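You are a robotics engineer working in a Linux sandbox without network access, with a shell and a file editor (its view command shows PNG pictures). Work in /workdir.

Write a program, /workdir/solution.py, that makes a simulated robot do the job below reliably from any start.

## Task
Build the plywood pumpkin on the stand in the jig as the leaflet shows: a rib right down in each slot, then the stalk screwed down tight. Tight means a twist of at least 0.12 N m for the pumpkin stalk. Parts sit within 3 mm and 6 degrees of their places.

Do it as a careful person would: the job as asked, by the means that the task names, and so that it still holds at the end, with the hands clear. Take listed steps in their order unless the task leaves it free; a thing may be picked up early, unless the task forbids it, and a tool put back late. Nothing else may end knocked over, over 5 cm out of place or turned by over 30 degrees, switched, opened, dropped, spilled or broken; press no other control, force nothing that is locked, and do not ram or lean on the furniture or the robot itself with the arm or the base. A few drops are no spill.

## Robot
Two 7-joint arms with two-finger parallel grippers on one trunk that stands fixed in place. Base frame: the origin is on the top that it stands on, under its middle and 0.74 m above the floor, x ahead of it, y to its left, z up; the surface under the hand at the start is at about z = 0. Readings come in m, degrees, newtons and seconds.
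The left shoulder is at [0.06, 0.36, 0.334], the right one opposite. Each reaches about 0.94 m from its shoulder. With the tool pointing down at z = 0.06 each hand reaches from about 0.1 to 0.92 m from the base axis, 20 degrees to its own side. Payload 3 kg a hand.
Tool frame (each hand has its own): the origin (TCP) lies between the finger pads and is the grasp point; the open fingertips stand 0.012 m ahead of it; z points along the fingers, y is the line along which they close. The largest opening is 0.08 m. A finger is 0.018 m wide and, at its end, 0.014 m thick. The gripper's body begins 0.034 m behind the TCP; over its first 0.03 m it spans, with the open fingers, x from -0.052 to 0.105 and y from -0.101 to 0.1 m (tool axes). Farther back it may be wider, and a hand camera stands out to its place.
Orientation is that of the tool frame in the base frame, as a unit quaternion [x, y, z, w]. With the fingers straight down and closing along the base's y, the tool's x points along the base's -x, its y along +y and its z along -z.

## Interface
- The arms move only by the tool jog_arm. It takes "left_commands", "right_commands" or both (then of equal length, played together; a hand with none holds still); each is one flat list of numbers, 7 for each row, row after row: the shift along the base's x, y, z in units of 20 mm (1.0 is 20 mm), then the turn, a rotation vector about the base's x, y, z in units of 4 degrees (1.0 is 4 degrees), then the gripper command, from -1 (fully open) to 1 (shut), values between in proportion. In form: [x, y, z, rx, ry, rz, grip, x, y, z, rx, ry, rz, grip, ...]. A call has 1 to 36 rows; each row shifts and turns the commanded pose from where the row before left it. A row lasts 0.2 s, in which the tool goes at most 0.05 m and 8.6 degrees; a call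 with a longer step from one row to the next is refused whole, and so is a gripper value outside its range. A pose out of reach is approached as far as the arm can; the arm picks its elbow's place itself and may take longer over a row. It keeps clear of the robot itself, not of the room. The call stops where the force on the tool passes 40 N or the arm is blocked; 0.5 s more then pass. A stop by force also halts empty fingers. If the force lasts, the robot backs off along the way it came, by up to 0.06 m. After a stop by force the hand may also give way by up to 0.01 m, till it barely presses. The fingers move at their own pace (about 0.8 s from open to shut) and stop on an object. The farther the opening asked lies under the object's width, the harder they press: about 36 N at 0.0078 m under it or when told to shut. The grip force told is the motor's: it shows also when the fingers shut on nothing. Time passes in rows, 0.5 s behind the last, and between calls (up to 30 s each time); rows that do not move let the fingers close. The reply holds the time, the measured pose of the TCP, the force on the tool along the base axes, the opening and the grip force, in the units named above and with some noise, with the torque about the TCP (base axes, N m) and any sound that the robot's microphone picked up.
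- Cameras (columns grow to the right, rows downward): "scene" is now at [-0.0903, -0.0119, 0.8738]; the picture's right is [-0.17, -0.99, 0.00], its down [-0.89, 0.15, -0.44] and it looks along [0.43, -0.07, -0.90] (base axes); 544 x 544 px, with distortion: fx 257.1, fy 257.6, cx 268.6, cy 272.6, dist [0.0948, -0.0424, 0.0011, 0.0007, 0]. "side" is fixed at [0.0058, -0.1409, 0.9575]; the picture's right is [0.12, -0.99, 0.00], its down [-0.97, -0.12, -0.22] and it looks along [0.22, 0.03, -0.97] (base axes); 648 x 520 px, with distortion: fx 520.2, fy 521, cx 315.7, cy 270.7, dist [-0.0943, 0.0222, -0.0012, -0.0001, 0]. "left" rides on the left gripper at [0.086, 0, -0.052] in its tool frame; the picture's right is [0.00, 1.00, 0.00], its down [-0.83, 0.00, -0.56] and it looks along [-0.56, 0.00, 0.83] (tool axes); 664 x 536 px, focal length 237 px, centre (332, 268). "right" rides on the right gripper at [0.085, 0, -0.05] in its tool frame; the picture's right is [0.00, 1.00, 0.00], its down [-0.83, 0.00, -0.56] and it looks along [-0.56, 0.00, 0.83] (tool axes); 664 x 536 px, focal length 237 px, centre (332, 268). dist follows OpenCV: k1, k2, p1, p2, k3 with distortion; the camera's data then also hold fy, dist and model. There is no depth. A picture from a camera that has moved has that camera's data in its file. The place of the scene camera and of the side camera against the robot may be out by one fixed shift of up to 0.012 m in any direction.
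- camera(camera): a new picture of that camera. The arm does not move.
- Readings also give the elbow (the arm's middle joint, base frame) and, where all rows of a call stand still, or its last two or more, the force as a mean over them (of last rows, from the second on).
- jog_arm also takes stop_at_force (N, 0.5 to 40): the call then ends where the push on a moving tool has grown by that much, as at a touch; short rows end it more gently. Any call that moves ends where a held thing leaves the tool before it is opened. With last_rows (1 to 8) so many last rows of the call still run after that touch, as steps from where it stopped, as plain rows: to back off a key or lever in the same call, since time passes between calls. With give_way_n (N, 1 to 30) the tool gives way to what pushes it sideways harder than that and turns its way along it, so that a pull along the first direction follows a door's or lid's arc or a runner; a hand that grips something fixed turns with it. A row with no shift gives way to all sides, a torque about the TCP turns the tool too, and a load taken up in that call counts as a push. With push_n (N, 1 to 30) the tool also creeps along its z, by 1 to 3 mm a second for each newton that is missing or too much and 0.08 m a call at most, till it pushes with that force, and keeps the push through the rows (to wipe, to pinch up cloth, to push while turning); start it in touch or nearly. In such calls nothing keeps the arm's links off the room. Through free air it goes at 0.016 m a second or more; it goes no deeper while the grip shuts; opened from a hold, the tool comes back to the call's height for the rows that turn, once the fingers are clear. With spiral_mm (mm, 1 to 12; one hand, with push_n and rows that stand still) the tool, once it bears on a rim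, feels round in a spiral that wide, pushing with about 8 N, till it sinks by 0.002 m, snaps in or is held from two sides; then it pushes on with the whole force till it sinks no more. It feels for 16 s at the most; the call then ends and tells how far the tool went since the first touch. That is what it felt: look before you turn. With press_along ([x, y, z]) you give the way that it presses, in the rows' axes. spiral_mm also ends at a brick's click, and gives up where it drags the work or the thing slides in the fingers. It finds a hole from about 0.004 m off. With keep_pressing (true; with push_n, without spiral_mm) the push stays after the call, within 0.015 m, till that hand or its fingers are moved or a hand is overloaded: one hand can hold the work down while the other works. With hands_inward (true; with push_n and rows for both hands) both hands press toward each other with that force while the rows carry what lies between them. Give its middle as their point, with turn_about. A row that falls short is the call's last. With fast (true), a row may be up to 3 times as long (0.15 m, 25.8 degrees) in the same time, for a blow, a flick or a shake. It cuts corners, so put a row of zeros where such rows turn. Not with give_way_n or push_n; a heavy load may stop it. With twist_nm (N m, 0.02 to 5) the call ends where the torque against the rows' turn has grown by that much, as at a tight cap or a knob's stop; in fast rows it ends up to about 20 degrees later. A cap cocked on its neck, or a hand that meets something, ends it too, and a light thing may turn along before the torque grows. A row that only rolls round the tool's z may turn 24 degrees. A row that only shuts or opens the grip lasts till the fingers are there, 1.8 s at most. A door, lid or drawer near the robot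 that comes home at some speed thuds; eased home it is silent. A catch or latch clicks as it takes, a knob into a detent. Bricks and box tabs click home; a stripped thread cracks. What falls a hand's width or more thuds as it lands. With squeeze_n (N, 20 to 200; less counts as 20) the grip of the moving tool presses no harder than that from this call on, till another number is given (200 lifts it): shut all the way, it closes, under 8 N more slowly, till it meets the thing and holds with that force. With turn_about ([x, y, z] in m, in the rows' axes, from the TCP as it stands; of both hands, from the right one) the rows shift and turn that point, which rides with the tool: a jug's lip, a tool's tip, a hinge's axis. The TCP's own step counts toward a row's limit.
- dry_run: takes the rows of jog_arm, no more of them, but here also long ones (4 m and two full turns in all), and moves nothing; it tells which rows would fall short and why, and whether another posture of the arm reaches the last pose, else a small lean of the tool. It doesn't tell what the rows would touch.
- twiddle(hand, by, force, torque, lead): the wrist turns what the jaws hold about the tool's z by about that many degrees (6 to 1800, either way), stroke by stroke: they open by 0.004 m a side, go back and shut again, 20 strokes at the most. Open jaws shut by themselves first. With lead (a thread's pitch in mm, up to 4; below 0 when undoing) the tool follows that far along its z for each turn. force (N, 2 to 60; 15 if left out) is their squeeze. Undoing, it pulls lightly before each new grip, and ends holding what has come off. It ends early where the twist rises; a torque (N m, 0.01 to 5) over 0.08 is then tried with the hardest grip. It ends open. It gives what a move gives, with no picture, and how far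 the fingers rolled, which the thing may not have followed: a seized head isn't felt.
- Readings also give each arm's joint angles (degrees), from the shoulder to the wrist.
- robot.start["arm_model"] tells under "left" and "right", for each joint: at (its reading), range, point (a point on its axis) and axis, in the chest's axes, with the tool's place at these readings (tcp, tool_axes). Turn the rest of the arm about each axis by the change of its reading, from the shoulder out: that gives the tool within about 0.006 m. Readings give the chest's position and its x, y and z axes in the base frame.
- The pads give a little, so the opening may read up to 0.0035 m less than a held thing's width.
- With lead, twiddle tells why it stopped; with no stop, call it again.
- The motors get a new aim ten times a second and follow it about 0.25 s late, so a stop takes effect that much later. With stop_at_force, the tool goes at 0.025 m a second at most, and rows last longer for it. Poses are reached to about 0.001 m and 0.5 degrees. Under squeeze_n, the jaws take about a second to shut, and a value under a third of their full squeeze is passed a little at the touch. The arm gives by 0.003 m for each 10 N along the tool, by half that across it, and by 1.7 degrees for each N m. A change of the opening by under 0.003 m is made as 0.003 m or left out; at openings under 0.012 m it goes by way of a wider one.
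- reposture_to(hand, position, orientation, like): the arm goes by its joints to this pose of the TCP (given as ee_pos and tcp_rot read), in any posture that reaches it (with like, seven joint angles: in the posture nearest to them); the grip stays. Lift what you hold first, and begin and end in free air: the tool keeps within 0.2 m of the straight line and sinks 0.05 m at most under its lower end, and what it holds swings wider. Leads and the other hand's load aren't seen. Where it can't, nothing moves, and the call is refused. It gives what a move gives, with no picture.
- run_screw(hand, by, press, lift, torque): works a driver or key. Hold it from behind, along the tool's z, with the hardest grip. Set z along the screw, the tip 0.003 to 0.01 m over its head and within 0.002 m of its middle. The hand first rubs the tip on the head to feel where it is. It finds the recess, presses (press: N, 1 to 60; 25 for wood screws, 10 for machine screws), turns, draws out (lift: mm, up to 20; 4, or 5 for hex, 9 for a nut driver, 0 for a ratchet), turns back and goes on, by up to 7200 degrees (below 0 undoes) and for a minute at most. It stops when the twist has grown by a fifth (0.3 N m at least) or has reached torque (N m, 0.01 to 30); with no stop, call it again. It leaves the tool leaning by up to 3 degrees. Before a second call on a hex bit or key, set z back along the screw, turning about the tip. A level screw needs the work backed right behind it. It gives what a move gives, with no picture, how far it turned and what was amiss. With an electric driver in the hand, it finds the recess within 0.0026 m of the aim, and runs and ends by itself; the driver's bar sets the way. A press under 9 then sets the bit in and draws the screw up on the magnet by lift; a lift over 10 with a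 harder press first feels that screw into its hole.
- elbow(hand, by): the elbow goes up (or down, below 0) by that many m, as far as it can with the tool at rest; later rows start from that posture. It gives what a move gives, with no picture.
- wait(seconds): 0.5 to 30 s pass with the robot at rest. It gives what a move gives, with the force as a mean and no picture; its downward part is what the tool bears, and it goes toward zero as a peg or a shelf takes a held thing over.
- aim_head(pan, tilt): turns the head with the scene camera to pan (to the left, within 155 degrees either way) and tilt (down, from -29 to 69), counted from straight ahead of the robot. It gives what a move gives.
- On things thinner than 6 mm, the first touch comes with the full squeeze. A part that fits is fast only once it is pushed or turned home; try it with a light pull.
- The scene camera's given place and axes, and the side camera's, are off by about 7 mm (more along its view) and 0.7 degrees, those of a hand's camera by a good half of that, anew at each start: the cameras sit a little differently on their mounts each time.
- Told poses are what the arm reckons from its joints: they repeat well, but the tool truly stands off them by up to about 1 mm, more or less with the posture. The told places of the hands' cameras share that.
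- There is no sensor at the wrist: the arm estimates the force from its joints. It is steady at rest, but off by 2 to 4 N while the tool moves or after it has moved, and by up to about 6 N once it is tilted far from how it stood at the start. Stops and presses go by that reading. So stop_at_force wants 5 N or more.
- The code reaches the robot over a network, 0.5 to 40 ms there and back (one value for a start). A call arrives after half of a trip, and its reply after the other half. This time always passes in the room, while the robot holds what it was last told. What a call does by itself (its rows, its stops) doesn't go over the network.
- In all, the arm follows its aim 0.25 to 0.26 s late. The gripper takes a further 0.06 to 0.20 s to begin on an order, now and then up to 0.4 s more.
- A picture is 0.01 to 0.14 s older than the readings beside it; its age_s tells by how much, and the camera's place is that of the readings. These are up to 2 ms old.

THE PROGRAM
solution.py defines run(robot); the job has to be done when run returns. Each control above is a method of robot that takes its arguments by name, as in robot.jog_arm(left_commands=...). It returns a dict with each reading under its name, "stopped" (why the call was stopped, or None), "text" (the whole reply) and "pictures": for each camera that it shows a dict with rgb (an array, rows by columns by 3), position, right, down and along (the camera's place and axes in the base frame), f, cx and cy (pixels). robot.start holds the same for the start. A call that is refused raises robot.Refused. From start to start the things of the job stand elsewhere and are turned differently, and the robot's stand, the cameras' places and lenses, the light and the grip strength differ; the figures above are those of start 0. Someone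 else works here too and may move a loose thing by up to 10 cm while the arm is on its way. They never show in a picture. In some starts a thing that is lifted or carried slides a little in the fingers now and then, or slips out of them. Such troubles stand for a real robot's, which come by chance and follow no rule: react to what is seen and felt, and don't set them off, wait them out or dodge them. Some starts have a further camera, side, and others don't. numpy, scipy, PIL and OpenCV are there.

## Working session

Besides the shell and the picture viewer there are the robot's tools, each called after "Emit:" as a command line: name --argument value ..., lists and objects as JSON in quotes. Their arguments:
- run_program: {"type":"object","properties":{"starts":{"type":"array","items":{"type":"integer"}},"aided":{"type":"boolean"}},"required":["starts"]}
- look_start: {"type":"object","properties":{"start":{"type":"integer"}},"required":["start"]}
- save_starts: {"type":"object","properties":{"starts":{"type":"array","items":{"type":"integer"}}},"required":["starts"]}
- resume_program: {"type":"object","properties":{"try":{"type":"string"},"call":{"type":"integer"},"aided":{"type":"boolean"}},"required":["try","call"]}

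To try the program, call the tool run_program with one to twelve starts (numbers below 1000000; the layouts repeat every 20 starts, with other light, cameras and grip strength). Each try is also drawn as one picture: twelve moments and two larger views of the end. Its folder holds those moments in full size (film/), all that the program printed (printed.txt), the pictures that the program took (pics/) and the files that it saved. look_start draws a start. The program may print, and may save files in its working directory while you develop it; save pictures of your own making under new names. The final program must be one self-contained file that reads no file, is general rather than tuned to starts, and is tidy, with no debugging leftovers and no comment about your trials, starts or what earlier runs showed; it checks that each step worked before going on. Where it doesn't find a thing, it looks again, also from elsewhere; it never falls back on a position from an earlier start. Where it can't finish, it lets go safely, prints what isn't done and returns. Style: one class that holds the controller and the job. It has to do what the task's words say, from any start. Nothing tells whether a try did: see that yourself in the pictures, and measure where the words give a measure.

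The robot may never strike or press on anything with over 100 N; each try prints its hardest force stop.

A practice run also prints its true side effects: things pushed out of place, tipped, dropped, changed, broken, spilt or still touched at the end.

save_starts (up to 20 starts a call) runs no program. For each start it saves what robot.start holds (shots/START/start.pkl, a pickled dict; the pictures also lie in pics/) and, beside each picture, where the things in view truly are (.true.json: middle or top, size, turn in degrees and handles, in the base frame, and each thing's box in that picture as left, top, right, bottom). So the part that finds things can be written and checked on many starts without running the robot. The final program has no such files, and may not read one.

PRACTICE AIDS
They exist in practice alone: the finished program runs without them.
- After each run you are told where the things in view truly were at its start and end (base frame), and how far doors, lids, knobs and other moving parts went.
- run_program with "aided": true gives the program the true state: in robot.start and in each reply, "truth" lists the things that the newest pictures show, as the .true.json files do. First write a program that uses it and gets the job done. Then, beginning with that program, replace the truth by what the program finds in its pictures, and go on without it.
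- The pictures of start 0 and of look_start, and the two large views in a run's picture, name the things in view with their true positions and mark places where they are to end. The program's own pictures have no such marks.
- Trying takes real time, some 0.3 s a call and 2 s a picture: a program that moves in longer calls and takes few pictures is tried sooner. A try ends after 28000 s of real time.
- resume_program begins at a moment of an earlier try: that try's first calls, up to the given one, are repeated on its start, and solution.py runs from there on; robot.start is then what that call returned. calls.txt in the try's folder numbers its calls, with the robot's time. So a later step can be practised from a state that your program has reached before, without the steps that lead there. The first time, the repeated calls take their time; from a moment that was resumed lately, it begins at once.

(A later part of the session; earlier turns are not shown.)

```bash
cd /workdir; sed -n 420,800p ctl.py
```

```text
            return False
        views[:] = [view for view, _ in found]
        self.learn_eye(views)
        for view, stand in found:
            alike = stand.pose if stand.pose[:3, 0] @ level[:3, 0] > 0 else stand.pose @ spin(180)
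            view.error = offset(view.told, level @ inverse(alike) @ view.told)
        fit(views, [self.stand], self.racked, reaches=(3, 2, 2), calibrate=True)
        if self.stand.match < 0.6:
            self.arm.mount = np.zeros(6)
        return self.stand.match >= 0.6

    # ---- taking and leaving parts

    def times_tried(self, plan):
        """About how often that arm has already gone for a loose part with such a hold."""
        alike = np.repeat([0.02, 35 * DEG], 3)
        return sum(np.exp(-np.sum((offset(old.hold.pose, plan.hold.pose) / alike) ** 2))
                   for old in self.tried if old.arm is plan.arm)

    def go_for(self, plans):
        """Takes the hand over the part by the cheapest plan that works, and gives that plan. None if none does."""
        plans = [plan for plan in plans if plan.cost < np.inf]
        for plan in sorted(plans, key=lambda plan: plan.cost + 10 * self.times_tried(plan))[:80]:
            self.use(plan.arm)
            self.arm.opening = plan.hold.opening
            pick = plan.pose @ plan.hold.pose
            if self.travel(backed(pick, APPROACH), pick):
                note('plan', plan.arm.name, round(plan.cost, 1), 'hold', pp(plan.hold.pose), plan.hold.opening, 'lean', round(lean_of(pick)), self.reading('joint angles'))  # DEV
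                return plan
        return None

    def grip(self, pose, hold, rim):
        """Feels its way on to a part and shuts the fingers. Tells whether the part is in them."""
        pick = pose @ hold.pose
        self.jaws(hold.opening)
        self.feel(backed(pick, 0.03), backed(pick, 0.005), force=9)
        if self.is_at(backed(pick, 0.005)):
            self.feel(backed(pick, -hold.touch), force=6, step=0.002)
            if self.state['stopped']:
                self.move(raised(self.tool(), 0.001))
        if self.is_at(pick):
            self.jaws(0)
            if hold.widths[0] < self.reading('gripper_width') < hold.widths[1]:
                self.arm.held, self.arm.rim, self.arm.gape = inverse(self.tool()) @ pose, rim, hold.opening
                self.last_place = apply(pose, rim.mean(0))
                return True
            self.jaws(hold.opening)
        note('NOGRIP', pm(offset(pick, self.tool())))  # DEV
        self.feel(backed(pick, APPROACH), force=12)
        return False

    def lift_out(self):
        """Lifts a gripped part, having drawn it aside if something hangs over it. Tells whether it came free."""
        start, things = self.tool(), self.things()
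        points = apply(start, np.vstack([hand_points(NARROW)[::3], self.load_points()]))

        def cost(aside):
            steps = np.vstack([np.linspace(0, aside, 6)[2:], aside + np.arange(0.006, 0.13, 0.006)[:, None] * UP])
            lacking = (steps[:, 2] / 8).clip(0, 0.005) - clearance(points + steps[:, None], things, 0.005)
            return lacking.clip(0).sum() + np.linalg.norm(aside[:2]) / 4

        aside = min(np.vstack([0.008 * UP, *(ring(radius, 8, 12) for radius in (12, 25, 40))]), key=cost)
        aside[:2].any() and note('ASIDE', np.round(aside * 1000))  # DEV
        return self.feel(shifted(start, aside), shifted(start, aside + 0.035 * UP), force=12)

    def let_go(self, opening):
        self.jaws(opening)
        self.move(backed(self.tool(), APPROACH), step=0.02)

    def drag_plans(self, part, rim, core):
        """Ways to press shut fingers on a part, over a point of its core, and draw it to where there is more room."""
        space, around, rim, plans = self.space(), self.space(but=part), apply(part.pose, rim), []
        tops = apply(part.pose, core)[:, None] + np.arange(0, 0.05, MM)[:, None] * UP
        tops = tops[np.arange(len(tops)), (clearance(tops[:, :, None], [part]) > 0.002).argmax(1)]
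        drags = [turn(UP, yaw) @ [length, 0, 0] for yaw, length in product(range(0, 360, 15), (0.025, 0.05, 0.08))]
        drags = [drag for drag in drags if self.gap(np.vstack([rim + share * drag + 0.007 * UP for share
                                                               in np.linspace(0, 1, 12)]), around) > -0.003]
        if not drags:
            return plans
        clouds = np.array(drags)[:, None] + rim.mean(0) * [1, 1, 0] + HAND_ROOM
        free = (clouds[..., 2] > height_at(around.heights, clouds)) & (clearance(clouds[:, :, None], around.things) > 0)
        starts = [(pose_of(top), press) for top, press in product(tops, PRESSES)]
        tools = np.array([pose @ press.pose for pose, press in starts])
        for arm in self.arms:
            entering = self.costs(arm, tools, hand_points(0), space, APPROACH) + [press.cost for _, press in starts]
            for choice in np.argsort(-free.mean(1))[:8]:
                chosen, shares = np.argsort(entering)[:30], (1 / 3, 2 / 3, 1)
                swept = [shifted(tools[index], share * drags[choice]) for index in chosen for share in shares]
                costs = entering[chosen] + self.costs(arm, swept, hand_points(0), around).reshape(-1, len(shares)).max(1)
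                plans += [Record(cost=cost - 100 * free[choice].mean(), arm=arm, drag=drags[choice],
                                 pose=starts[index][0], hold=starts[index][1]) for index, cost in zip(chosen, costs)]
        note('drag plans', len(drags), np.round(sorted(p.cost for p in plans if p.cost < np.inf)[:4], 1))  # DEV
        return plans

    def drag(self, part, rim, core):
        """Draws a part that can't be gripped into the open with the fingertips. Tells whether a way was found."""
        plan = self.go_for(self.drag_plans(part, rim, core))
        if plan:
            self.tried.append(plan)
            self.last_place, start = apply(part.pose, rim.mean(0)) + plan.drag / 2, plan.pose @ plan.hold.pose
            self.jaws(0)
            if self.feel(backed(start, 0.004), force=9):
                self.feel(start, raised(start, -0.008), force=6, step=0.002)
            note('DRAG', np.round(plan.drag, 3), pm(offset(start, self.tool())), self.state['stopped'])  # DEV
            if np.linalg.norm((self.tool() - start)[:3, 3]) < 0.01:
                pressing = dict(push_n=7, press_along=[0, 0, -1]) if self.state['stopped'] else dict(stop_at_force=9)
                self.move(shifted(self.tool(), plan.drag), step=0.005, **pressing)
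            self.feel(raised(self.tool(), 0.006), backed(raised(self.tool(), 0.006), APPROACH), force=12)
        return plan is not None

    def free_spots(self):
        """Bare places on the table where a hand can work at ease, the best first; those used before rank lower."""
        spots, space = table_grid([0.28, 0], 0.3, 0, 0.03).reshape(-1, 3), self.space()
        spots = spots[cKDTree(np.array(self.columns) * [1, 1, 0]).query(spots)[0] > 0.195]
        room = np.cumprod([[self.gap(spot + ring(radius, 2, 24), space) > 0 for spot in spots]
                           for radius in (10, 25, 35, 50, 65, 80, 100)], 0).sum(0)
        merit = room - np.abs(spots[:, 0] - 0.25) / 0.16
        for used in self.spots_used:
            merit -= 3 * (np.linalg.norm((spots - used)[:, :2], axis=1) < 0.05)
        best = np.argsort(-merit)[:40]
        poses = [hand_pose(spot + 0.02 * UP, yaw) for spot in spots[best] for yaw in range(0, 360, 30)]
        ease = [self.costs(arm, poses, hand_points(WIDE), space).reshape(len(best), -1) < 4 for arm in self.arms]
        return spots[best[np.argsort(-merit[best] - 7 * np.mean(ease, 2).max(0))[:8]]]

    def put_down(self, axis):
        """Sets the held part on a bare place, with the axis (in the part's axes) as near to upright as can be."""
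        points, load, puts = hand_points(max(WIDE, self.arm.gape)), self.load_points(), []
        for spot, yaw, most in product(self.free_spots(), range(0, 360, 30), (50, 40, 30, 20)):
            plumb = hand_pose(0, yaw)[:3, :3]
            swing = Rotation.align_vectors([UP], [plumb @ self.arm.held[:3, :3] @ axis])[0].as_rotvec()
            angle = np.linalg.norm(swing) / DEG + 1e-9
            rotation = Rotation.from_rotvec(swing * min(1, most / angle)).as_matrix() @ plumb
            lowest = (np.vstack([load, points]) @ rotation[2]).min()
            put = pose_of(spot - [*(rotation @ load.mean(0))[:2], lowest], rotation)
            puts.append((max(0, angle - most) / 3 + len(puts) / 200, put))
        costs = self.costs(self.arm, [put for _, put in puts], points, self.space(), APPROACH) + [c for c, _ in puts]
        for index in np.argsort(costs)[:min(12, np.isfinite(costs).sum())]:
            put = puts[index][1]
            if not self.holding() or self.travel(raised(put, 0.015), put):
                note('put down', pp(put @ self.arm.held), 'lean', round(lean_of(put)), round(costs[index], 1))  # DEV
                break
        self.lower_and_let_go()
        self.spots_used.append(self.last_place)

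    def lower_and_let_go(self):
        """Lowers the held part straight down till it or the hand touches, and leaves it there."""
        if self.holding():
            self.feel(raised(self.tool(), -apply(self.tool(), hand_points(WIDE))[:, 2].min()), force=5, step=0.003)
        self.last_place = apply(self.tool(), self.load_points().mean(0))
        self.let_go(max(WIDE, self.arm.gape))

    # ---- finding ribs

    def check_rib(self, slot, views):
        """Whether the views show a rib right down in the slot."""
        self.seated.pop(slot, None)
        rib = make_thing(SLOTTED_RIB, self.slot_pose(slot), [0.5, 0.7, 4], [0.6, 0.4, 0.6], TENON)
        fit(views, [rib], self.things())
        error = apply(inverse(self.slot_pose(slot)) @ rib.pose, RIB_MIDDLE) - RIB_MIDDLE
        note('check', slot, np.round(error * 1000, 1), round(rib.match, 2), round(rib.seen))  # DEV
        if rib.match > 0.6 and np.linalg.norm(error) < 0.0025 and error[2] < 0.0015:
            self.seated[slot] = rib
        return slot in self.seated

    def search_rib(self):
        """Looks for a rib that is unaccounted for: round where one was last, then round the stand and both sides."""
        middle = self.stand.pose[:3, 3]
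        for place in (self.last_place, middle, middle + [-0.1, 0.3, 0], middle + [0, -0.28, 0]):
            views = self.look_round(place, 0.33, 0.13, 4)
            if any([self.check_rib(slot, views) for slot in self.empty_slots()]):
                return
            slots = [pose for pose in map(self.slot_pose, self.empty_slots())
                     if clearance(apply(pose, RIB_RIM), self.loose) > 0]
            cocked = slots and fit_rib(views, slots, self.things(), 3, 4)
            if match_of(cocked) > 0.7:
                note('COCKED', pp(cocked.pose), round(cocked.match, 2))  # DEV
                self.loose.append(cocked)
                return
            self.follow_leaflet(views)
            printed = footprints([self.leaflet] if self.leaflet else [])
            heights = np.maximum(self.space().heights, self.heights * printed)
            for spot in orange_spots(views, place, 0.4, self.things(), heights) if len(views) > 1 else ():
                rough = find_loose_rib(views, spot, self.things())
                note('spot', np.round(spot, 3), rough and (pp(rough.pose), round(rough.match, 2)))  # DEV
                spot = apply(rough.pose, RIB_CENTRE) if rough else spot
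                near = self.look_round(spot, 0.21, 0.06, 3)
                near += views[:max(0, 3 - len(near))]
                rib = (rough and fit_rib(near, [rough.pose], self.things(), 3, 3)) or find_loose_rib(near, spot, self.things())
                if rib:
                    note('FOUND', pp(rib.pose), np.round(apply(rib.pose, RIB_CENTRE), 3), round(rib.match, 2), round(rib.merit, 2))  # DEV
                    self.loose.append(rib)
                    return

    # ---- taking ribs

    def rack_plans(self):
        """Ways to take a racked rib to the next slot: short, with little turning, and easy on the arm."""
        space, plans = self.space(), []
        for arm in self.arms:
            into = self.slot_costs(arm, TOP_HOLDS)
            for rib in self.racked:
                picking = self.hold_costs(arm, rib.pose, TOP_HOLDS, space)
                for (rank, slot), (index, hold) in product(enumerate(into), enumerate(TOP_HOLDS)):
                    carry = (self.slot_pose(slot) - rib.pose) @ hold.pose
                    crowding = sum(1 - clearance(apply(self.slot_pose(slot), RIB_RIM), [stray], 0.15) / 0.15
                                   for stray in self.loose)
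                    cost = (picking[index] + into[slot][index] + hold.cost + np.linalg.norm(carry[:3, 3]) / 0.01
                            + np.linalg.norm(carry[:3, :3]) * 2 + 12 * rank + 150 * crowding + (arm is not self.arm))
                    plans.append(Record(cost=cost, arm=arm, part=rib, pose=rib.pose, hold=hold, slot=slot))
        return plans

    def loose_plans(self, rib):
        """Ways to pick up a stray rib: best to go straight into a slot, else to pass to the other hand, else any."""
        space, plans = self.space(), []
        for arm in self.arms:
            into = np.min([[np.inf] * len(TOP_HOLDS), *self.slot_costs(arm, TOP_HOLDS, rib).values()], 0)
            onward = np.r_[into, np.full(len(OTHER_HOLDS), np.inf)]
            for hold, cost, after in zip(TOP_HOLDS + OTHER_HOLDS,
                                         self.hold_costs(arm, rib.pose, TOP_HOLDS + OTHER_HOLDS, space), onward):
                if cost < np.inf:
                    after = min(after, 10 if any(takers(hold.pose, hold.opening)) else 25)
                    plans.append(Record(cost=cost + hold.cost + after + (arm is not self.arm), arm=arm, part=rib,
                                        pose=rib.pose, hold=hold, slot=None))
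        note('loose plans', len(plans), np.round(sorted(p.cost for p in plans)[:4], 1))  # DEV
        return plans

    def see_racked_rib(self, view, pose, shift_mm):
        rib = make_thing(SLOTTED_RIB, pose, [shift_mm, shift_mm, 0.4], [0.6, 0.3, 0.6], TENON)
        fit([view], [rib], self.things())
        note('racked', pm(offset(pose, rib.pose)), round(rib.match, 2), round(ends_met(rib), 2))  # DEV
        return rib

    def take_racked_rib(self, rib, hold):
        """Grips a rib that stands in a rack and draws it out. A rib that is not as expected is looked for anew."""
        self.racked = [other for other in self.racked if other is not rib]
        self.last_place = apply(rib.pose, RIB_CENTRE)
        rib = self.see_racked_rib(self.look(), rib.pose, 1.5)
        if not (rib.match > 0.55 and self.grip(rib.pose, hold, RIB_RIM)):
            return
        view, start = self.look(), self.arm.aim
        gripped = self.see_racked_rib(view, rib.pose, 1)
        if gripped.match > 0.55:
            rib = gripped
            self.arm.matches.append(rib.match)
        self.arm.held = inverse(view.tool) @ rib.pose
        self.move(raised(start, HOVER), step=0.012)
        if self.holding() and not self.rib_stayed(self.look()):
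            self.put_back(rib, start)

    def put_back(self, rib, start):
        """Lets a rib that slid as it was drawn out down into its rack again, so that it can be gripped afresh."""
        self.feel(raised(start, -0.002), force=6, step=0.003)
        rib = self.see_racked_rib(self.look(), rib.pose, 1)
        note('PUTBACK', pm(offset(start, self.tool())), self.is_convincing(rib))  # DEV
        if self.tool()[2, 3] > start[2, 3] + 0.002 and self.is_convincing(rib):
            self.let_go(NARROW)
            self.racked.append(rib)
        elif self.holding():
            self.move(raised(start, HOVER), step=0.012)

    def take_loose_rib(self, rib, hold):
        """Grips a stray rib, if it is still as it was seen, and lifts it clear."""
        self.loose = [other for other in self.loose if other is not rib]
        self.last_place = apply(rib.pose, RIB_CENTRE)
        seen = fit_rib([self.look()], [rib.pose], self.things(), 1.5, 1)
        note('pre', seen and (pm(offset(rib.pose, seen.pose)), round(seen.match, 2)))  # DEV
        if not (seen and self.grip(seen.pose, hold, RIB_RIM)) or self.right_rib():
            return
        start, on_stand = self.tool(), clearance(apply(seen.pose, RIB_RIM), [self.stand]) < 0.002
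        if (not self.lift_out() or on_stand and self.stand_came_along()) and self.holding():
            note('HOOKED')  # DEV
            self.feel(start, force=6)
            self.let_go(hold.opening)

    def right_rib(self):
        """Straightens a gripped rib that is cocked in a slot, and pushes it down. Tells whether it was left there."""
        for slot in self.empty_slots():
            goal = self.slot_pose(slot)
            place, line = inverse(goal) @ self.tool() @ self.arm.held, goal @ inverse(self.arm.held)
            if np.linalg.norm((apply(place, TENON) - TENON) * [1, 1, 0.5]) < 0.006 and place.diagonal().min() > 0.94:
                note('RIGHT', slot, pp(place))  # DEV
                self.feel(raised(line, self.rib_gap(goal) + 0.001), force=15, step=0.001)
                self.feel(raised(line, -0.004), force=8, step=0.0015)
                return self.leave_rib_in(slot)
        return False

    def stand_came_along(self):
        """Whether the light stand has been lifted with a rib that was caught in it."""
        view = self.look()
        stand = self.see_stand([view], [Record(shape=RIB, pose=view.tool @ self.arm.held)])
        return stand.seen > 80 and stand.match < 0.35

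    def fetch_rib(self):
        """Tries to get a rib into a hand: a stray one if it can be gripped, else a racked one. Gives the slot meant."""
        if len(self.seated) + len(self.racked) + len(self.loose) < len(SLOT_HEADINGS):
            self.search_rib()
        plan = self.go_for([plan for rib in self.loose for plan in self.loose_plans(rib)])
        if plan:
            self.tried.append(plan)
            self.take_loose_rib(plan.part, plan.hold)
            return None
        if self.loose and self.drag(self.loose[0], RIB_RIM, RIB_CORE):
            del self.loose[0]
            return None
        plan = self.go_for(self.rack_plans())
        if plan:
            self.take_racked_rib(plan.part, plan.hold)
            return plan.slot
        if self.empty_slots():
            raise RuntimeError('a rib cannot be gripped where it lies' if self.loose + self.racked else 'a rib was not found')
        return None

    # ---- ribs in the hand

    def rib_stayed(self, view):
        """Whether the rib sits between the finger pads as it did; small shifts are taken into account."""
        expected, pivot = view.tool @ self.arm.held, inverse(self.arm.held)[:3, 3]
        firm = make_thing(RIB, expected, [0.15, 0.5, 0.15], [0.5, 0.06, 0.5], pivot)
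        loose = make_thing(RIB, expected, [1.5, 0.5, 1.5], [0.5, 1, 0.5], pivot)
        fit([view], [firm], self.things(), reaches=(3, 2, 2))
        fit([view], [loose], self.things(), reaches=(5, 3, 2, 2))
        note('held', [(np.round((apply(inverse(expected) @ r.pose, np.array([TENON, TONGUE])) - [TENON, TONGUE]) * 1000, 1).tolist(), round(r.match, 2), round(ends_met(r), 2)) for r in (firm, loose)])  # DEV
        for rib in (firm, loose):
            if self.is_convincing(rib):
                self.arm.held = inverse(view.tool) @ rib.pose
                return True
        return False

    def held_by_top(self):
        """Whether the rib is held in a way that may do to put it into a slot."""
        hold = inverse(self.arm.held)
        return abs(hold[1, 1]) > 0.9 and lean_of(hold) < 35 and hold[2, 3] > 0.09

    def is_convincing(self, rib):
        """Whether a held rib's fit is about as good as this camera gives for a rib whose place is known."""
        merit = rib.match / np.median(self.arm.matches or 0.82) + 0.3 * ends_met(rib)
        return merit > (1.04 if self.held_by_top() else 0.85)

    def see_held_rib(self):
        """Looks anew at how the rib sits in the fingers. Tells whether it is there, in a known way."""
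        if not self.holding():
            return False
        view, held = self.look(), self.arm.held
        if abs(held[1, 1]) > 0.7:
            self.arm.held = flat_in_fingers(held)
            return self.rib_stayed(view) or self.show_rib()
        tips = pose_of([0, 0, 0.009])
        guesses = [view.tool @ tips @ pose_of(rotation=turn([0, 1, 0], droop) @ turn(UP, twist)) @ inverse(tips) @ held
                   for droop, twist in product(range(-40, 41, 8), range(-24, 25, 6))]
        rib = fit_rib([view], guesses, self.things(), 3, 5, reaches=(12, 9, 6, 4, 3, 2, 2))
        note('edge held', rib and (pm(offset(view.tool @ held, rib.pose)), round(rib.match, 2)))  # DEV
        if rib:
            self.arm.held = inverse(view.tool) @ rib.pose
        return rib is not None

    def show_rib(self):
        """Holds a rib that has slid up to the other hand's camera. Tells whether that found how it sits."""
        holder, before = self.arm, self.arm.held
        holder.rim = apply(inverse(before), SLID_RIM)
        for plan in self.meeting_plans([(0, Record(pose=inverse(before) @ pose)) for pose in VIEWPOINTS])[:4]:
            if not (self.holding() and self.travel(plan.pose @ inverse(before))):
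                continue
            own, self.arm = self.look(), self.other_arm()
            views = self.look_from([plan.pose @ plan.hold.pose])
            self.use(holder)
            others = [*self.things(), own.hand]
            rib = views and self.holding() and find_held_rib(views[0], own.tool, own.tool @ before, others)
            note('SHOWN', rib and (np.round((inverse(rib.pose) @ own.tool)[:3, 3] * 1000, 1), pm(offset(own.tool @ before, rib.pose)), round(rib.match, 2)))  # DEV
            if rib:
                rib = make_thing(RIB, own.tool @ flat_in_fingers(inverse(own.tool) @ rib.pose), [1.5, 1, 1.5], [1, 0.5, 1])
                fit([own], [rib], self.things(), reaches=(8, 5, 3, 2))
                note('own view', pm(offset(rib.expected, rib.pose)), round(rib.match, 2), round(ends_met(rib), 2))  # DEV
                holder.held, holder.rim = inverse(own.tool) @ (rib.pose if rib.match > 0.65 else rib.expected), RIB_RIM
                return True
        return False

    def slot_for_held_rib(self, wanted, missed):
        """The wanted slot, or else the easiest, that the rib can go into as it is held now. None if there is none."""
        if not self.held_by_top():
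            return None
        hold = Record(pose=inverse(self.arm.held), opening=NARROW)
```

```bash
cd /workdir; sed -n 800,1140p ctl.py
```

```text
        hold = Record(pose=inverse(self.arm.held), opening=NARROW)
        costs = {slot: cost[0] - 10 * (slot == wanted) + 6 * missed.count(slot)
                 for slot, cost in self.slot_costs(self.arm, [hold]).items()}
        return min((slot for slot in costs if costs[slot] < np.inf), key=costs.get, default=None)

    def meeting_plans(self, holds):
        """Poses of the held rib at which the other hand can get to one of the holds, given with their costs."""
        giver, taker, space, own, plans = self.arm, self.other_arm(), self.space(), inverse(self.arm.held), []
        for onward, hold in sorted(holds, key=lambda pair: pair[0])[:4]:
            level = meeting(*(own, hold.pose)[::int(giver.side)])
            ribs = np.array([pose_of([x, y, z], turn(UP, yaw) @ turn([0, 1, 0], tilt) @ level) @ pose_of(-RIB_CENTRE)
                             for x, y, z, yaw, tilt in product((0.24, 0.32, 0.4), (-0.06, 0.04, 0.14), (0.17, 0.26),
                                                               (-35, 0, 35), (0, 30))])
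            costs = (self.costs(giver, ribs @ own, np.vstack([hand_points(WIDE), self.load_points()]), space, 0.12)
                     + self.costs(taker, ribs @ hold.pose, hand_points(NARROW), space, 0.12))
            plans += [Record(cost=cost + onward + 30 * apply(rib, RIB_CENTRE)[2], pose=rib, hold=hold)
                      for cost, rib in zip(costs, ribs) if cost + onward < np.inf]
        return sorted(plans, key=lambda plan: plan.cost)

    def hand_over(self):
        """Passes the held rib to the other hand, which takes it by its top. Tells whether a way was found."""
        giver, taker, opening = self.arm, self.other_arm(), self.arm.gape
        holds = list(takers(inverse(giver.held), opening))
        into = np.min([[np.inf] * len(holds), *self.slot_costs(taker, holds).values()], 0) if holds else []
        for plan in self.meeting_plans([(cost + hold.cost, hold) for cost, hold in zip(into, holds)])[:6]:
            offer = plan.pose @ inverse(giver.held)
            if not (self.travel(offer) and self.in_reach([backed(offer, 0.12)])) and self.holding():
                continue
            if not (self.see_held_rib() and self.is_at(offer)
                    and any(hold is plan.hold for hold in takers(inverse(giver.held), opening, 0.004))):
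                return True
            rib = self.tool() @ giver.held
            note('meet', giver.name, pp(rib), round(plan.cost, 1), 'taker', pp(plan.hold.pose))  # DEV
            self.arm, taker.opening, take = taker, NARROW, rib @ plan.hold.pose
            taken = (self.travel(backed(take, 0.13), take) and self.move(backed(take, APPROACH), step=0.015)
                     and self.grip(rib, plan.hold, RIB_RIM))
            if taken:
                self.arm = giver
                self.jaws(opening)
            self.move(backed(self.tool(), 0.12 if taken else 0.07), step=0.015)
            self.use(self.other_arm())
            if taken or not self.holding():
                return True
        return False

    def carry_rib(self, goal):
        """Takes the held rib to over the goal: low if it is low and there is a free way, else over everything."""
        hold, space, load = inverse(self.arm.held), self.space(), self.load_points()
        hover = raised(goal, HOVER)
        low = apply(self.tool(), load)[:, 2].min() < 0.09 and lean_of(self.tool()) < 30
        for goals in ([hover @ hold], [hover @ pose_of([0.09, 0, 0]) @ hold, hover @ hold]) if low else ():
            poses = np.array(self.path(goals, 0.008, 4))
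            if (self.gap(np.vstack(apply_each(poses[2:-2] if len(poses) > 4 else poses, load)), space) > 0.004
                    and self.gap(np.vstack(apply_each(poses[::4], hand_points(NARROW))), space) > TOUCHING
                    and self.in_reach(goals + [goal @ hold])):
                note('carry', len(goals))  # DEV
                return self.move(*goals, step=0.025, step_degrees=6) and self.holding()
        note('carry by travel')  # DEV
        if not self.travel(self.lifted(hover @ OUTBOARD @ hold, 0.135), hover @ OUTBOARD @ hold, goal @ hold):
            return False
        return (self.holding() and self.rib_stayed(self.look())
                and self.feel(hover @ OUTBOARD @ hold, hover @ hold, force=8) and self.holding())

    def rib_gap(self, goal):
        return apply(inverse(goal) @ self.tool() @ self.arm.held, TENON)[2] - TENON[2]

    def push_rib_down(self, goal, asides):
        """Lowers the rib into its slot. Where it lands on a rim, lifts it and tries again, a hair aside."""
        for tenon, tongue, sideways in asides:
            tilt = turn([0, 1, 0], (tongue - tenon) * MM / (TONGUE - TENON)[2] / DEG)
            line = goal @ pose_of(TENON + [tenon * MM, sideways * MM, 0], tilt) @ pose_of(-TENON) @ inverse(self.arm.held)
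            if self.feel(raised(line, 0.017), force=8, step=0.003):
                self.feel(raised(line, -0.004), force=6, step=0.0015)
            note('gap', round(self.rib_gap(goal) * 1000, 1), np.round((apply(inverse(goal) @ self.tool() @ self.arm.held, np.array([TENON, TONGUE])) - [TENON, TONGUE])[:, :2] * 1000, 1).tolist())  # DEV
            for entered, force in ((LEAD_IN, 13), (0.008, 22)):
                if 0.0015 < self.rib_gap(goal) < entered and self.holding():
                    self.feel(raised(self.tool(), -force / 3000 - self.rib_gap(goal)), force=force, step=0.001)
                    note('firm', force, round(self.rib_gap(goal) * 1000, 1))  # DEV
            if not (0.008 < self.rib_gap(goal) < 0.015 and self.holding()):
                return

    def leave_rib_in(self, slot):
        """Lets go of the rib unless it still stands on the slot's rim, and looks how it sits. Tells whether it did."""
        goal = self.slot_pose(slot)
        if self.rib_gap(goal) > 0.008 and self.holding():
            return False
        self.let_go(self.arm.gape)
        view = self.look()
        self.follow_stand([view], [Record(shape=RIB, pose=goal)])
        self.check_rib(slot, [view])
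        slot in self.seated or note('NOT SEATED', slot)  # DEV
        return True

    def insert_rib(self, slot):
        """Lines the held rib up over the slot, pushes it down and lets go. Backs off if it has shifted or won't go."""
        if not self.carry_rib(self.slot_pose(slot)):
            return
        stand_seen = True
        for asides in PECKS:
            view = self.look()
            stand_seen = self.follow_stand([view], [Record(shape=RIB, pose=view.tool @ self.arm.held)])
            if not (stand_seen and self.rib_stayed(view)):
                break
            goal = self.slot_pose(slot)
            self.last_place = apply(goal, RIB_CENTRE)
            self.push_rib_down(goal, asides)
            if self.leave_rib_in(slot):
                return
            self.move(raised(self.tool(), HOVER - self.rib_gap(goal)), step=0.008)
        note('BACKOFF')  # DEV
        outward = shifted(self.tool(), self.slot_pose(slot)[:3, :3] @ OUTBOARD[:3, 3])
        self.feel(outward, self.lifted(outward, 0.14), force=8)
        if not (stand_seen or self.follow_stand(self.look_round(self.stand.pose[:3, 3], 0.33, 0.13, 3, [self.arm]))):
            raise RuntimeError('the stand has left its place')

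    def deliver_rib(self, wanted):
        """Gets the held rib into a slot, by way of the other hand if need be; failing that, lays it down."""
        missed = []
        for _ in range(7):
            if not self.see_held_rib():
                break
            slot = self.slot_for_held_rib(wanted, missed) if len(missed) < 3 else None
            missed = [] if slot is None else missed + [slot]
            if slot is not None:
                self.insert_rib(slot)
            elif not self.hand_over():
                break
        if self.holding():
            note('LAYDOWN')  # DEV
            face = np.array([0, 1, 0])
            self.put_down(face if self.arm.held[2, 1] < 0 else -face)
        elif self.arm.held is not None:
            self.last_place = (self.tool() @ self.arm.held @ pose_of(RIB_CENTRE))[:3, 3]
            note('LOST', np.round(self.last_place, 3))  # DEV
            self.let_go(NARROW)

    def ribs_are_down(self):
        """Checks all the slots once more from several sides."""
        views = self.look_round(self.stand.pose[:3, 3], 0.22, 0.06, 3)
        self.follow_stand(views)
        return all([self.check_rib(int(slot), views) for slot in SLOT_HEADINGS])

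    def set_ribs(self):
        for _ in range(24):
            if not self.empty_slots() and self.ribs_are_down():
                return
            self.deliver_rib(self.fetch_rib())
        raise RuntimeError('the ribs would not go into their slots')

    # ---- the stalk

    def search_stalk(self):
        """Looks for the stalk round where it was last, then round the stand and to both sides; closely if in doubt."""
        middle, self.stalk, found = self.stand.pose[:3, 3], None, []
        for place in (self.last_place, middle * [0.5, 1, 1], middle, middle + [-0.1, 0.3, 0], middle + [0, -0.28, 0]):
            views = self.look_round(place, 0.28, 0.08, 3)
            found.append(find_stalk(views, place, 0.35, self.things()) if views else None)
            if 0 < match_of(found[-1]) < 0.8:
                spot = found[-1].pose[:3, 3]
                near = self.look_round(spot, 0.17 + spot[2] / 2, 0.05, 3)
                found.append(find_stalk((near + views)[:3], spot, 0.06, self.things()))
            if max(map(match_of, found)) > 0.62:
                break
        self.stalk = max(found, key=match_of)
        if not self.stalk:
            raise RuntimeError('the stalk was not found')
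        note('stalk at', pp(self.stalk.pose), round(self.stalk.match, 2))  # DEV

    def stalk_plans(self):
        """Ways to grip the stalk: along its axis if there is room for the hand, else as nearly so as can be."""
        pose, space = self.stalk.pose, self.space()
        pose = pose @ spin(heading(pose[2]))
        return [Record(cost=cost + hold.cost + (arm is not self.arms[0]) * 3, arm=arm, pose=pose, hold=hold)
                for arm in self.arms
                for hold, cost in zip(STALK_HOLDS, self.hold_costs(arm, pose, STALK_HOLDS, space))]

    def take_stalk(self, plan):
        """Grips the stalk, if it is still as it was seen. Tells whether it is in the fingers."""
        before, self.stalk, self.last_place = self.stalk.pose, None, plan.pose[:3, 3]
        standing = before[2, 2] > 0.99
        seen = fit_stalk([self.look()], before, self.things(), [3, 3, 0.5] if standing else 2, 0.3 if standing else 2)
        note('stalk near', seen and (pp(seen.pose), round(seen.match, 2)))  # DEV
        return seen and self.grip(shifted(plan.pose, (seen.pose - before)[:3, 3]), plan.hold, STALK_RIM)

    def see_held_stalk(self):
        """Looks at the stalk in the fingers and notes how it sits there. Gives the view, or None if it is gone."""
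        if not self.holding():
            return None
        view = self.look()
        expected = view.tool @ self.arm.held
        stalk = fit_stalk([view], expected, [], 1.5, 1.5, reaches=(4, 3, 2))
        if match_of(stalk) < 0.65:
            guess = climb(stalk_score([view]), [expected], inverse(self.arm.held)[:3, 3], 4, [6, 6, 0])[0]
            stalk = max(stalk, fit_stalk([view], guess, [], 4, 6), key=match_of)
            note('STALK SLID')  # DEV
        if stalk:
            self.arm.held = inverse(view.tool) @ stalk.pose
            note('held stalk', pp(self.arm.held), round(stalk.match, 2))  # DEV
        return view

    def stalk_in_line(self):
        """Whether the stalk lies along the fingers, so that a roll of the wrist turns it about its own axis."""
        return self.holding() and lean_of(self.arm.held) < 6 and np.linalg.norm(self.arm.held[:2, 3]) < 0.004

    def stalk_hand(self, height, yaw):
        """The hand's pose that holds the stalk upright over the stud, with its foot at that height."""
        plumb = hand_pose(0, yaw)[:3, :3]
        rotation = Rotation.align_vectors([UP], [plumb @ self.arm.held[:3, 2]])[0].as_matrix() @ plumb
        return pose_of(apply(self.stand.pose, height * UP) - rotation @ self.arm.held[:3, 3], rotation)

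    def stalk_foot(self):
        """The held stalk's foot in the stand's axes."""
        return (inverse(self.stand.pose) @ self.tool() @ self.arm.held)[:3, 3]

    def centre_stalk(self, yaw):
        """Lowers the stalk to just over the stud, correcting by eye. Tells whether it is centred there."""
        for height in (0.137, 0.131, 0.131, 0.131, None):
            view = self.see_held_stalk()
            if not self.stalk_in_line():
                return False
            self.follow_stand([view], [Record(shape=STALK, pose=view.tool @ self.arm.held)])
            foot = self.stalk_foot()
            note('foot', np.round(foot * 1000, 1))  # DEV
            if height is None or (foot[2] < 0.133 and np.linalg.norm(foot[:2]) < 0.4 * MM):
                return np.linalg.norm(foot[:2]) < 1 * MM
            self.move(self.stalk_hand(height, yaw), step=0.008, step_degrees=3)
        return False

    def start_stalk(self):
        """Sets the held stalk on the stud and starts its thread. Tells whether it took."""
        yaw = heading(self.stand.pose[:3, 3] - self.arm.shoulder) - 45 * self.arm.side + 50
        for _ in range(4):
            turning = [self.stalk_hand(0.125, yaw - angle) for angle in (0, 60, 120)]
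            if not (self.travel(self.stalk_hand(0.15, yaw), *turning) and self.centre_stalk(yaw)):
                if self.stalk_in_line():
                    continue
                return False
            self.feel(self.stalk_hand(0.119, yaw), force=5, step=0.0015)
            note('ON', np.round(self.stalk_foot() * 1000, 1))  # DEV
            for _ in range(2):
                foot = self.tool()[:3, :3] @ self.arm.held[:3, 3]
                self.call('jog_arm', push_n=5, turn_about=foot.tolist(),
                          **self.commands([spin(-angle) for angle in range(0, 61, 12)]))
                note('turned', np.round(self.stalk_foot() * 1000, 1))  # DEV
            if not self.see_held_stalk():
                return False
            note('turned, seen', np.round(self.stalk_foot() * 1000, 1))  # DEV
            if self.stalk_foot()[2] < 0.125 or not self.feel(raised(self.tool(), 0.008), force=6, step=0.002):
                return True
        return False

    def stalk_on_stud(self):
        """The stalk as it is seen on the stud from above. None if it is not there."""
        view = self.look()
        stalk = max((fit_stalk([view], raised(self.stand.pose, (HUB_TOP + up) * MM), self.things(), [1, 1, 3], 0.5)
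                     for up in (0, 6)), key=match_of)
        note('end stalk', stalk and (pp(inverse(self.stand.pose) @ stalk.pose), stalk.match))  # DEV
        return stalk

    def screw_stalk(self):
        """Turns the stalk down till the twist is reached, and looks that it sits on the hub."""
        for _ in range(6):
            stopped = self.call('twiddle', hand=self.arm.name, by=1800, force=15, torque=TIGHT_NM, lead=1.0)
            note('twiddle', stopped, np.round(self.stalk_foot() * 1000, 1), self.reading('torque'))  # DEV
            if stopped:
                break
        self.last_place = self.stand.pose[:3, 3]
        self.let_go(WIDE)
        self.stalk = self.stalk_on_stud()
        down = self.stalk and (inverse(self.stand.pose) @ self.stalk.pose)[2, 3] < (HUB_TOP + 1.5) * MM
        self.tight = bool(down) and 'twist' in (stopped or '')

    def bring_stalk(self, ribs_in_doubt):
        """Takes the gripped stalk to the stud, unless it is on it. Tells whether it is ready to be screwed down."""
        foot = self.stalk_foot()
        if self.stalk_in_line() and np.linalg.norm(foot[:2]) < 2.5 * MM and foot[2] < 0.125:
            return True
        self.lift_out()
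        return bool(self.see_held_stalk()) and self.stalk_in_line() and not ribs_in_doubt and self.start_stalk()

    def set_stalk(self):
        """A stalk that has fallen or lies close to the ribs is first set aside, and the ribs are checked again."""
        if self.stalk:
            self.last_place = self.stalk.pose[:3, 3]
        self.use(self.arms[0])
        ribs_in_doubt = False
        for _ in range(12):
            self.search_stalk()
            close = np.linalg.norm((self.stalk.pose - self.stand.pose)[:2, 3]) < 0.13
            if ribs_in_doubt and not close:
                self.set_ribs()
            ribs_in_doubt, plan = close, self.go_for(self.stalk_plans())
            if plan is None:
                if not self.drag(self.stalk, STALK_RIM, STALK_CORE):
                    raise RuntimeError('the stalk cannot be gripped where it lies')
                continue
            self.tried.append(plan)
            if self.take_stalk(plan) and self.bring_stalk(ribs_in_doubt):
                self.screw_stalk()
                if self.tight:
                    return
            elif self.holding():
                self.put_down(UP)
            if self.arm.held is not None:
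                self.last_place, ribs_in_doubt = self.tool()[:3, 3], True
                note('LOST stalk', np.round(self.last_place, 3))  # DEV
                self.let_go(WIDE)
        raise RuntimeError('the stalk would not go on')

    # ---- all of it

    def leave(self):
        """Sets down whatever a hand still holds, and takes the hands away."""
        for self.arm in (self.arm, self.other_arm()):
            if self.holding():
                self.lower_and_let_go()
            self.rest()

    def run(self):
        try:
            self.survey()
            self.set_ribs()
            self.set_stalk()
            self.ribs_are_down()
        except (RuntimeError, self.robot.Refused) as trouble:
            print('Stopped:', trouble)
        self.leave()
        if len(self.seated) == len(SLOT_HEADINGS) and self.tight:
            print('Done: six ribs are down in their slots and the stalk is tight.')
        else:
            print(f'Not done: {len(SLOT_HEADINGS) - len(self.seated)} slots are without a rib;',
                  'the stalk is', 'tight.' if self.tight else 'not screwed down tight.')


def run(robot):
    PumpkinBuilder(robot).run()
```

```bash
cd /workdir; cat kin.py hold.py
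```

```text
# ---------------------------------------------------------------- the arms

SWIVELS = np.array([0, 20, 40, 65, -25, -55])
REST = np.array([0.0, -15, 0, 65, 0, 130, 0])


def make_arm(start, name):
    """What is known of an arm: its joints, how its camera sits, and what its fingers were last told."""
    model, chest = start['arm_model'][name], np.array(start['chest position'])
    points = np.array(model['point']) + chest
    return Record(name=name, side=np.sign(points[0, 1]), at=np.array(model['at']), limits=np.array(model['range']).T,
                  points=points, axes=np.array(model['axis']), shoulder=points[0],
                  tool=pose_of(model['tcp'] + chest, np.array(model['tool_axes']).T),
                  elbow_room=abs(points[0, 1]) + 0.13, blocked=False, aim=None, opening=0.08, held=None, rim=None,
                  gape=WIDE, white=None, eye=None, mount=np.zeros(6), skew=np.zeros(3), sightings=[], matches=[])


def arm_frames(arm, postures):
    """For each posture (seven angles): a point on each joint's axis, the axes, and the tool's pose."""
    frames, points, axes = np.tile(np.eye(4), (len(postures), 1, 1)), [], []
    for point, axis, angles in zip(arm.points, arm.axes, (postures - arm.at).T):
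        points.append(frames[:, :3, :3] @ point + frames[:, :3, 3])
        axes.append(frames[:, :3, :3] @ axis)
        step = np.tile(np.eye(4), (len(postures), 1, 1))
        step[:, :3, :3] = Rotation.from_rotvec(np.outer(angles * DEG, axis)).as_matrix()
        step[:, :3, 3] = point - step[:, :3, :3] @ point
        frames = frames @ step
    return np.stack(points, 1), np.stack(axes, 1), frames @ arm.tool


def elbow_gap(arm, postures):
    """For each posture, how much farther the elbow might stand out to the side."""
    points, axes, _ = arm_frames(arm, postures.reshape(-1, 7))
    gaps = arm.elbow_room - arm.side * points[:, 3, 1] - 0.05 * np.abs(axes[:, 3, 1]) - 0.06
    return gaps.reshape(postures.shape[:-1])


def solve_arm(arm, goals, swivels=SWIVELS):
    """Postures for the goals, one for each angle of the third joint, and how strained each is (inf: out of reach)."""
    shape, free = (len(goals), len(swivels)), [0, 1, 3, 4, 5, 6]
    goals = np.repeat(goals, len(swivels), 0)
    wrists = goals[:, :3, 3] - 0.21 * goals[:, :3, 2] - arm.shoulder
    postures = np.tile([0, 25, 0, 110, 0, 50, 0.0], (len(goals), 1))
    postures[:, 2] = np.tile(swivels, shape[0])
    postures[:, 0] = -arm.side * np.arctan2(wrists[:, 1], wrists[:, 0]) / DEG + 0.8 * postures[:, 2]
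    for attempt in range(24):
        points, axes, tools = arm_frames(arm, postures)
        turns = Rotation.from_matrix(goals[:, :3, :3] @ tools[:, :3, :3].transpose(0, 2, 1)).as_rotvec()
        if attempt == 0:
            postures[:, 6] += (turns * axes[:, 6]).sum(1) / DEG
            continue
        miss = np.c_[(goals - tools)[:, :3, 3], 0.3 * turns]
        slopes = np.concatenate([np.cross(axes, tools[:, None, :3, 3] - points), 0.3 * axes], 2)[:, free]
        step = np.linalg.solve(slopes @ slopes.transpose(0, 2, 1) + 2e-4 * np.eye(6), slopes @ miss[..., None])[..., 0]
        postures[:, free] += step / np.maximum(1, np.abs(step).max(1, keepdims=True) / 0.4) / DEG
    middle = arm.limits.mean(0)
    postures = wrap(postures - middle) + middle
    spare = np.minimum(postures - arm.limits[0] - [0, 0, 0, 18, 0, 0, 0], arm.limits[1] - postures)
    forearm = points[:, 3, None] + np.linspace(0, 1, 6)[:, None] * (points[:, 4] - points[:, 3])[:, None]
    from_trunk = np.linalg.norm(forearm[..., :2], axis=2).min(1)
    from_wall = elbow_gap(arm, postures)
    strain = (((1 - spare / 20).clip(0) ** 2).sum(1) * 4 + np.abs(postures[:, 2] - 10) / 40
              + ((np.abs(postures[:, 4]) - 60).clip(0) / 25) ** 2 + (0.21 - from_trunk).clip(0) / 0.02
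              + (0.02 - from_wall).clip(0) / 0.01)
    strain[(spare.min(1) < 2) | (np.linalg.norm(miss, axis=1) > 0.001) | (points[:, 3, 2] < 0.3)] = np.inf
    strain[from_wall < 0] = np.inf
    return postures.reshape(*shape, 7), strain.reshape(shape)


BALL = np.array([np.array(way) / np.linalg.norm(way) for way in product((-1, 0, 1), repeat=3) if any(way)])


def link_points(arm, postures):
    """For each posture, points on the wrist and on the near half of the forearm."""
    points = arm_frames(arm, postures)[0]
    middles = [points[:, 6]] + [points[:, 4] + part * (points[:, 3] - points[:, 4]) for part in (0, 0.25, 0.5)]
    return np.concatenate([middle[:, None] + 0.065 * BALL for middle in middles], 1)


# ---------------------------------------------------------------- the hand, and the ways it can hold the parts

def hand_pose(position, yaw, lean=0.0):
    """Fingers down, looking toward the heading yaw; a positive lean lifts the camera's side."""
    return pose_of(position, turn(UP, yaw) @ np.diag([-1.0, 1.0, -1.0]) @ turn([0, 1, 0], lean))


def lean_of(pose):
    return np.arccos(np.clip(-pose[..., 2, 2], -1, 1)) / DEG


def raised(pose, height):
    return shifted(pose, height * UP)


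def backed(pose, distance):
    return pose @ pose_of([0, 0, -distance])


def way(start, goal, step, step_degrees):
    """Poses in even steps from start to goal."""
    shift, angle = (goal - start)[:3, 3], Rotation.from_matrix(goal[:3, :3] @ start[:3, :3].T).as_rotvec()
    count = int(max(np.linalg.norm(shift) / step, np.linalg.norm(angle) / DEG / step_degrees)) + 1
    return [pose_of(start[:3, 3] + part * shift, Rotation.from_rotvec(part * angle).as_matrix() @ start[:3, :3])
            for part in np.arange(1, count + 1) / count]


def block(xs, ys, zs, pitch=3.2):
    """Points (m) all along the edges of a block given in mm and in slanted rows on its faces, so no rib fits between."""
    axes = [np.linspace(low, high, int((high - low) / pitch) + 2) for low, high in (xs, ys, zs)]
    index = np.indices([len(axis) for axis in axes]).reshape(3, -1).T
    faces = ((index == 0) | (index == index.max(0))).sum(1)
    index = index[(faces > 1) | ((faces == 1) & (index @ [1, 3, 4] % 11 == 0))]
    return np.stack([axis[column] for axis, column in zip(axes, index.T)], 1) * MM


# The hand's body in two tiers, the block on its back, the camera, the camera's arm and the wrist.
HAND_BODY = np.vstack([block((-24, 24), (-105, 105), (-70, -32)), block((-29, 29), (-107, 107), (-140, -78), 4.5),
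                       block((-56, -30), (-22, 22), (-82, -29)), block((66, 112), (-23, 23), (-80, -31)),
                       block((30, 60), (-12, 12), (-100, -52)), block((-50, 50), (-50, 50), (-270, -103), 7)])


@cache
def hand_points(opening):
    """Points on the hand and wrist, a few mm outside them but for the fingers' ends."""
    inner = opening / MM / 2
    one = np.vstack([block((-9, 9), (inner - 3, inner + 17), (4, 12)),
                     block((-12, 12), (inner - 3, inner + 19), (-10, 2), 4),
                     block((-13, 13), (inner - 3, inner + 33), (-34, -16), 4)])
    return np.vstack([HAND_BODY, one, one * [1, -1, 1]])


OPENINGS = NARROW, MEDIUM, WIDE, WIDEST = 0.024, 0.036, 0.044, 0.062
# Along the rib's band: x and z in mm, the direction across the band in degrees, and its width in mm.
SPINE = [(21, 110.6, 90, 13), (44, 113, 90, 23), (58, 110.5, 58, 27), (68, 99, 32, 27), (73, 85, 13, 27),
         (74, 72, 0, 27), (72, 57.5, -12, 27), (66, 42.5, -30, 27), (44.5, 25, 90, 31), (44.5, 11, 0, 20)]


def face_hold(x, z, yaw, lean, cost):
    """The tool in the rib's axes, with a finger on each face."""
    return Record(pose=hand_pose([x * MM, 0, z * MM], yaw, lean), opening=NARROW, widths=(0.004, 0.012), cost=cost,
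                  touch=0)


def edge_hold(x, z, across, width, skew, face, flip, lean):
    """The tool in the rib's axes, coming from one face, with the fingertips on the two edges of the band."""
    closing = flip * np.array([np.cos((across + skew) * DEG), 0, np.sin((across + skew) * DEG)])
    inward = np.array([0, face, 0])
    rotation = np.stack([np.cross(closing, inward), closing, inward], 1) @ turn([0, 1, 0], lean)
    pad = np.array(list(product(range(-9, 10), [0], range(-5, 13)))) * MM @ rotation.T
    depth = pad @ inward
    touching = pad[depth > depth.max() - 7 * MM].mean(0)
    position = np.array([x, 0, z]) * MM - touching + inward * (touching @ inward + 3 * MM - depth.max())
    opening = next(opening for opening in OPENINGS if opening / MM > min(width + abs(skew) / 2 + 8, 43))
    return Record(pose=pose_of(position, rotation), opening=opening, widths=(0.009, 0.04),
                  cost=6 + abs(z - 72) / 15 + abs(lean) / 20 + abs(skew) / 3, touch=0.003)


def stalk_hold(yaw, lean, height, back, opening, cost=0):
    """The tool in the stalk's axes, with the fingers on its peg or, lower down, on the rim of its disc."""
    return Record(pose=backed(hand_pose(height * MM * UP, yaw, lean), back * MM), opening=opening, touch=0,
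                  widths=(0.018, 0.03) if height > 3 else (0.042, 0.056),
                  cost=cost + (lean != 0) * 10 + abs(lean) / 8 + abs(height - 28) / 6 + back / 4)


# Holds from which a rib can go into its slot. The camera sees a rib best from the side of its tongue (yaw 0).
TOP_HOLDS = [face_hold(x, z, yaw, lean, abs(lean) / 8 + yaw / 30 + (z - 101) / 6)
             for (x, z), yaw, lean in product([(59, 101), (54, 108), (49, 114)], (0, 180), (0, -7, 7, -14, 14, -24, 24))]
OTHER_HOLDS = ([face_hold(x, z, yaw, lean, 6) for (x, z, *_), yaw, lean in product(SPINE, (0, 180), range(0, 360, 15))]
               + [edge_hold(*place, *manner) for place, *manner
                  in product(SPINE, (0, 24, -24), (1, -1), (1, -1), (0, 12, -12, 22, -22, 34, -34, 45, -45))])
STALK_HOLDS = ([stalk_hold(yaw, 0, 28, 0, WIDE) for yaw in range(0, 360, 15)]
               + [stalk_hold(yaw, lean, height, 0, WIDE) for yaw, lean, height
                  in product(range(0, 360, 15), (12, -12, 22, -22, 32, -32), (30, 36))]
               + [stalk_hold(yaw + roll, sign * lean, *place, abs(roll) / 6) for yaw, roll, sign, lean, place
                  in product((0, 180), (0, 18, -18, 36, -36), (1, -1), range(45, 140, 8),
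                             [(25, 0, MEDIUM), (25, 5, MEDIUM), (34, 5, MEDIUM), (1.4, 8, WIDEST)])])

# In the axes of a hand that holds a rib: where the other hand sees its face, and the room it may take after a slide.
VIEWPOINTS = [inverse(hand_pose(0, 0)) @ hand_pose(-0.03 * UP, yaw, -46) @ pose_of([0.065, 0, -0.172])
              for yaw in (90, -90)]
SLID_RIM = block((-70, 70), (-4, 4), (0, 120), 5)
RIB_RIM = RIB[0].samples[::3, 0]
RIB_CORE = np.array([[x, 0, z] for x, z, *_ in SPINE[:-1]]) * MM
STALK_RIM = np.vstack([ring(25, 0, 18), ring(12, 42, 6)])
STALK_CORE = np.array([[0, 0, 1.4], [0, 0, 22], [0, 0, 34]]) * MM
# Shut fingers that bear with the lowest edge of their ends on the origin, and the room that a hand wants round a part.
PRESSES = [Record(pose=hand_pose(0, yaw, lean) @ pose_of([0.009 * np.sign(lean), 0, -0.012]), opening=0, cost=abs(lean) / 10)
           for yaw, lean in product(range(0, 360, 20), (0, 18, -18, 34, -34, 48, 62))]
HAND_ROOM = np.vstack([ring(radius, height, 24) for radius, height in product((30, 55, 80, 110), (8, 50, 90))])
RACK = [prism([box(13, 82, -33, 33)], 0, 20.5, [])]
JIG = [prism([box(-85, 85, -50, 50)], 0, 12, []), prism([box(-50, 50, -85, 85)], 0, 12, [])]


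def takers(pose, opening, room=0.007):
    """The top holds that the other hand has room for while one hand is at this pose in the rib's axes."""
    giver = cKDTree(apply(pose, hand_points(opening)))
    for hold in TOP_HOLDS:
        if giver.query(apply(hold.pose, hand_points(hold.opening)), distance_upper_bound=room)[0].min() > room:
            yield hold


def meeting(left, right):
    """The turn of a rib that makes two tools, given in its axes, come down on it from the left and from the right."""
    up, leftward = (v / np.linalg.norm(v) for v in (-(left + right)[:3, 2], (right - left)[:3, 2]))
    return np.stack([np.cross(leftward, up), leftward, up])


def flat_in_fingers(held):
    """A rib's pose in the tool's axes, once shutting fingers have squared it up; small leans are left as they are."""
    normal = held[:3, 1] * np.sign(held[1, 1])
    if abs(held[1, 1]) > np.cos(1.5 * DEG) and abs(inverse(held)[1, 3]) < 1 * MM:
        return held
    squared = pose_of(rotation=Rotation.align_vectors([[0, 1, 0]], [normal])[0].as_matrix()) @ held
    return shifted(squared, [0, -squared[1, 3], 0])
```

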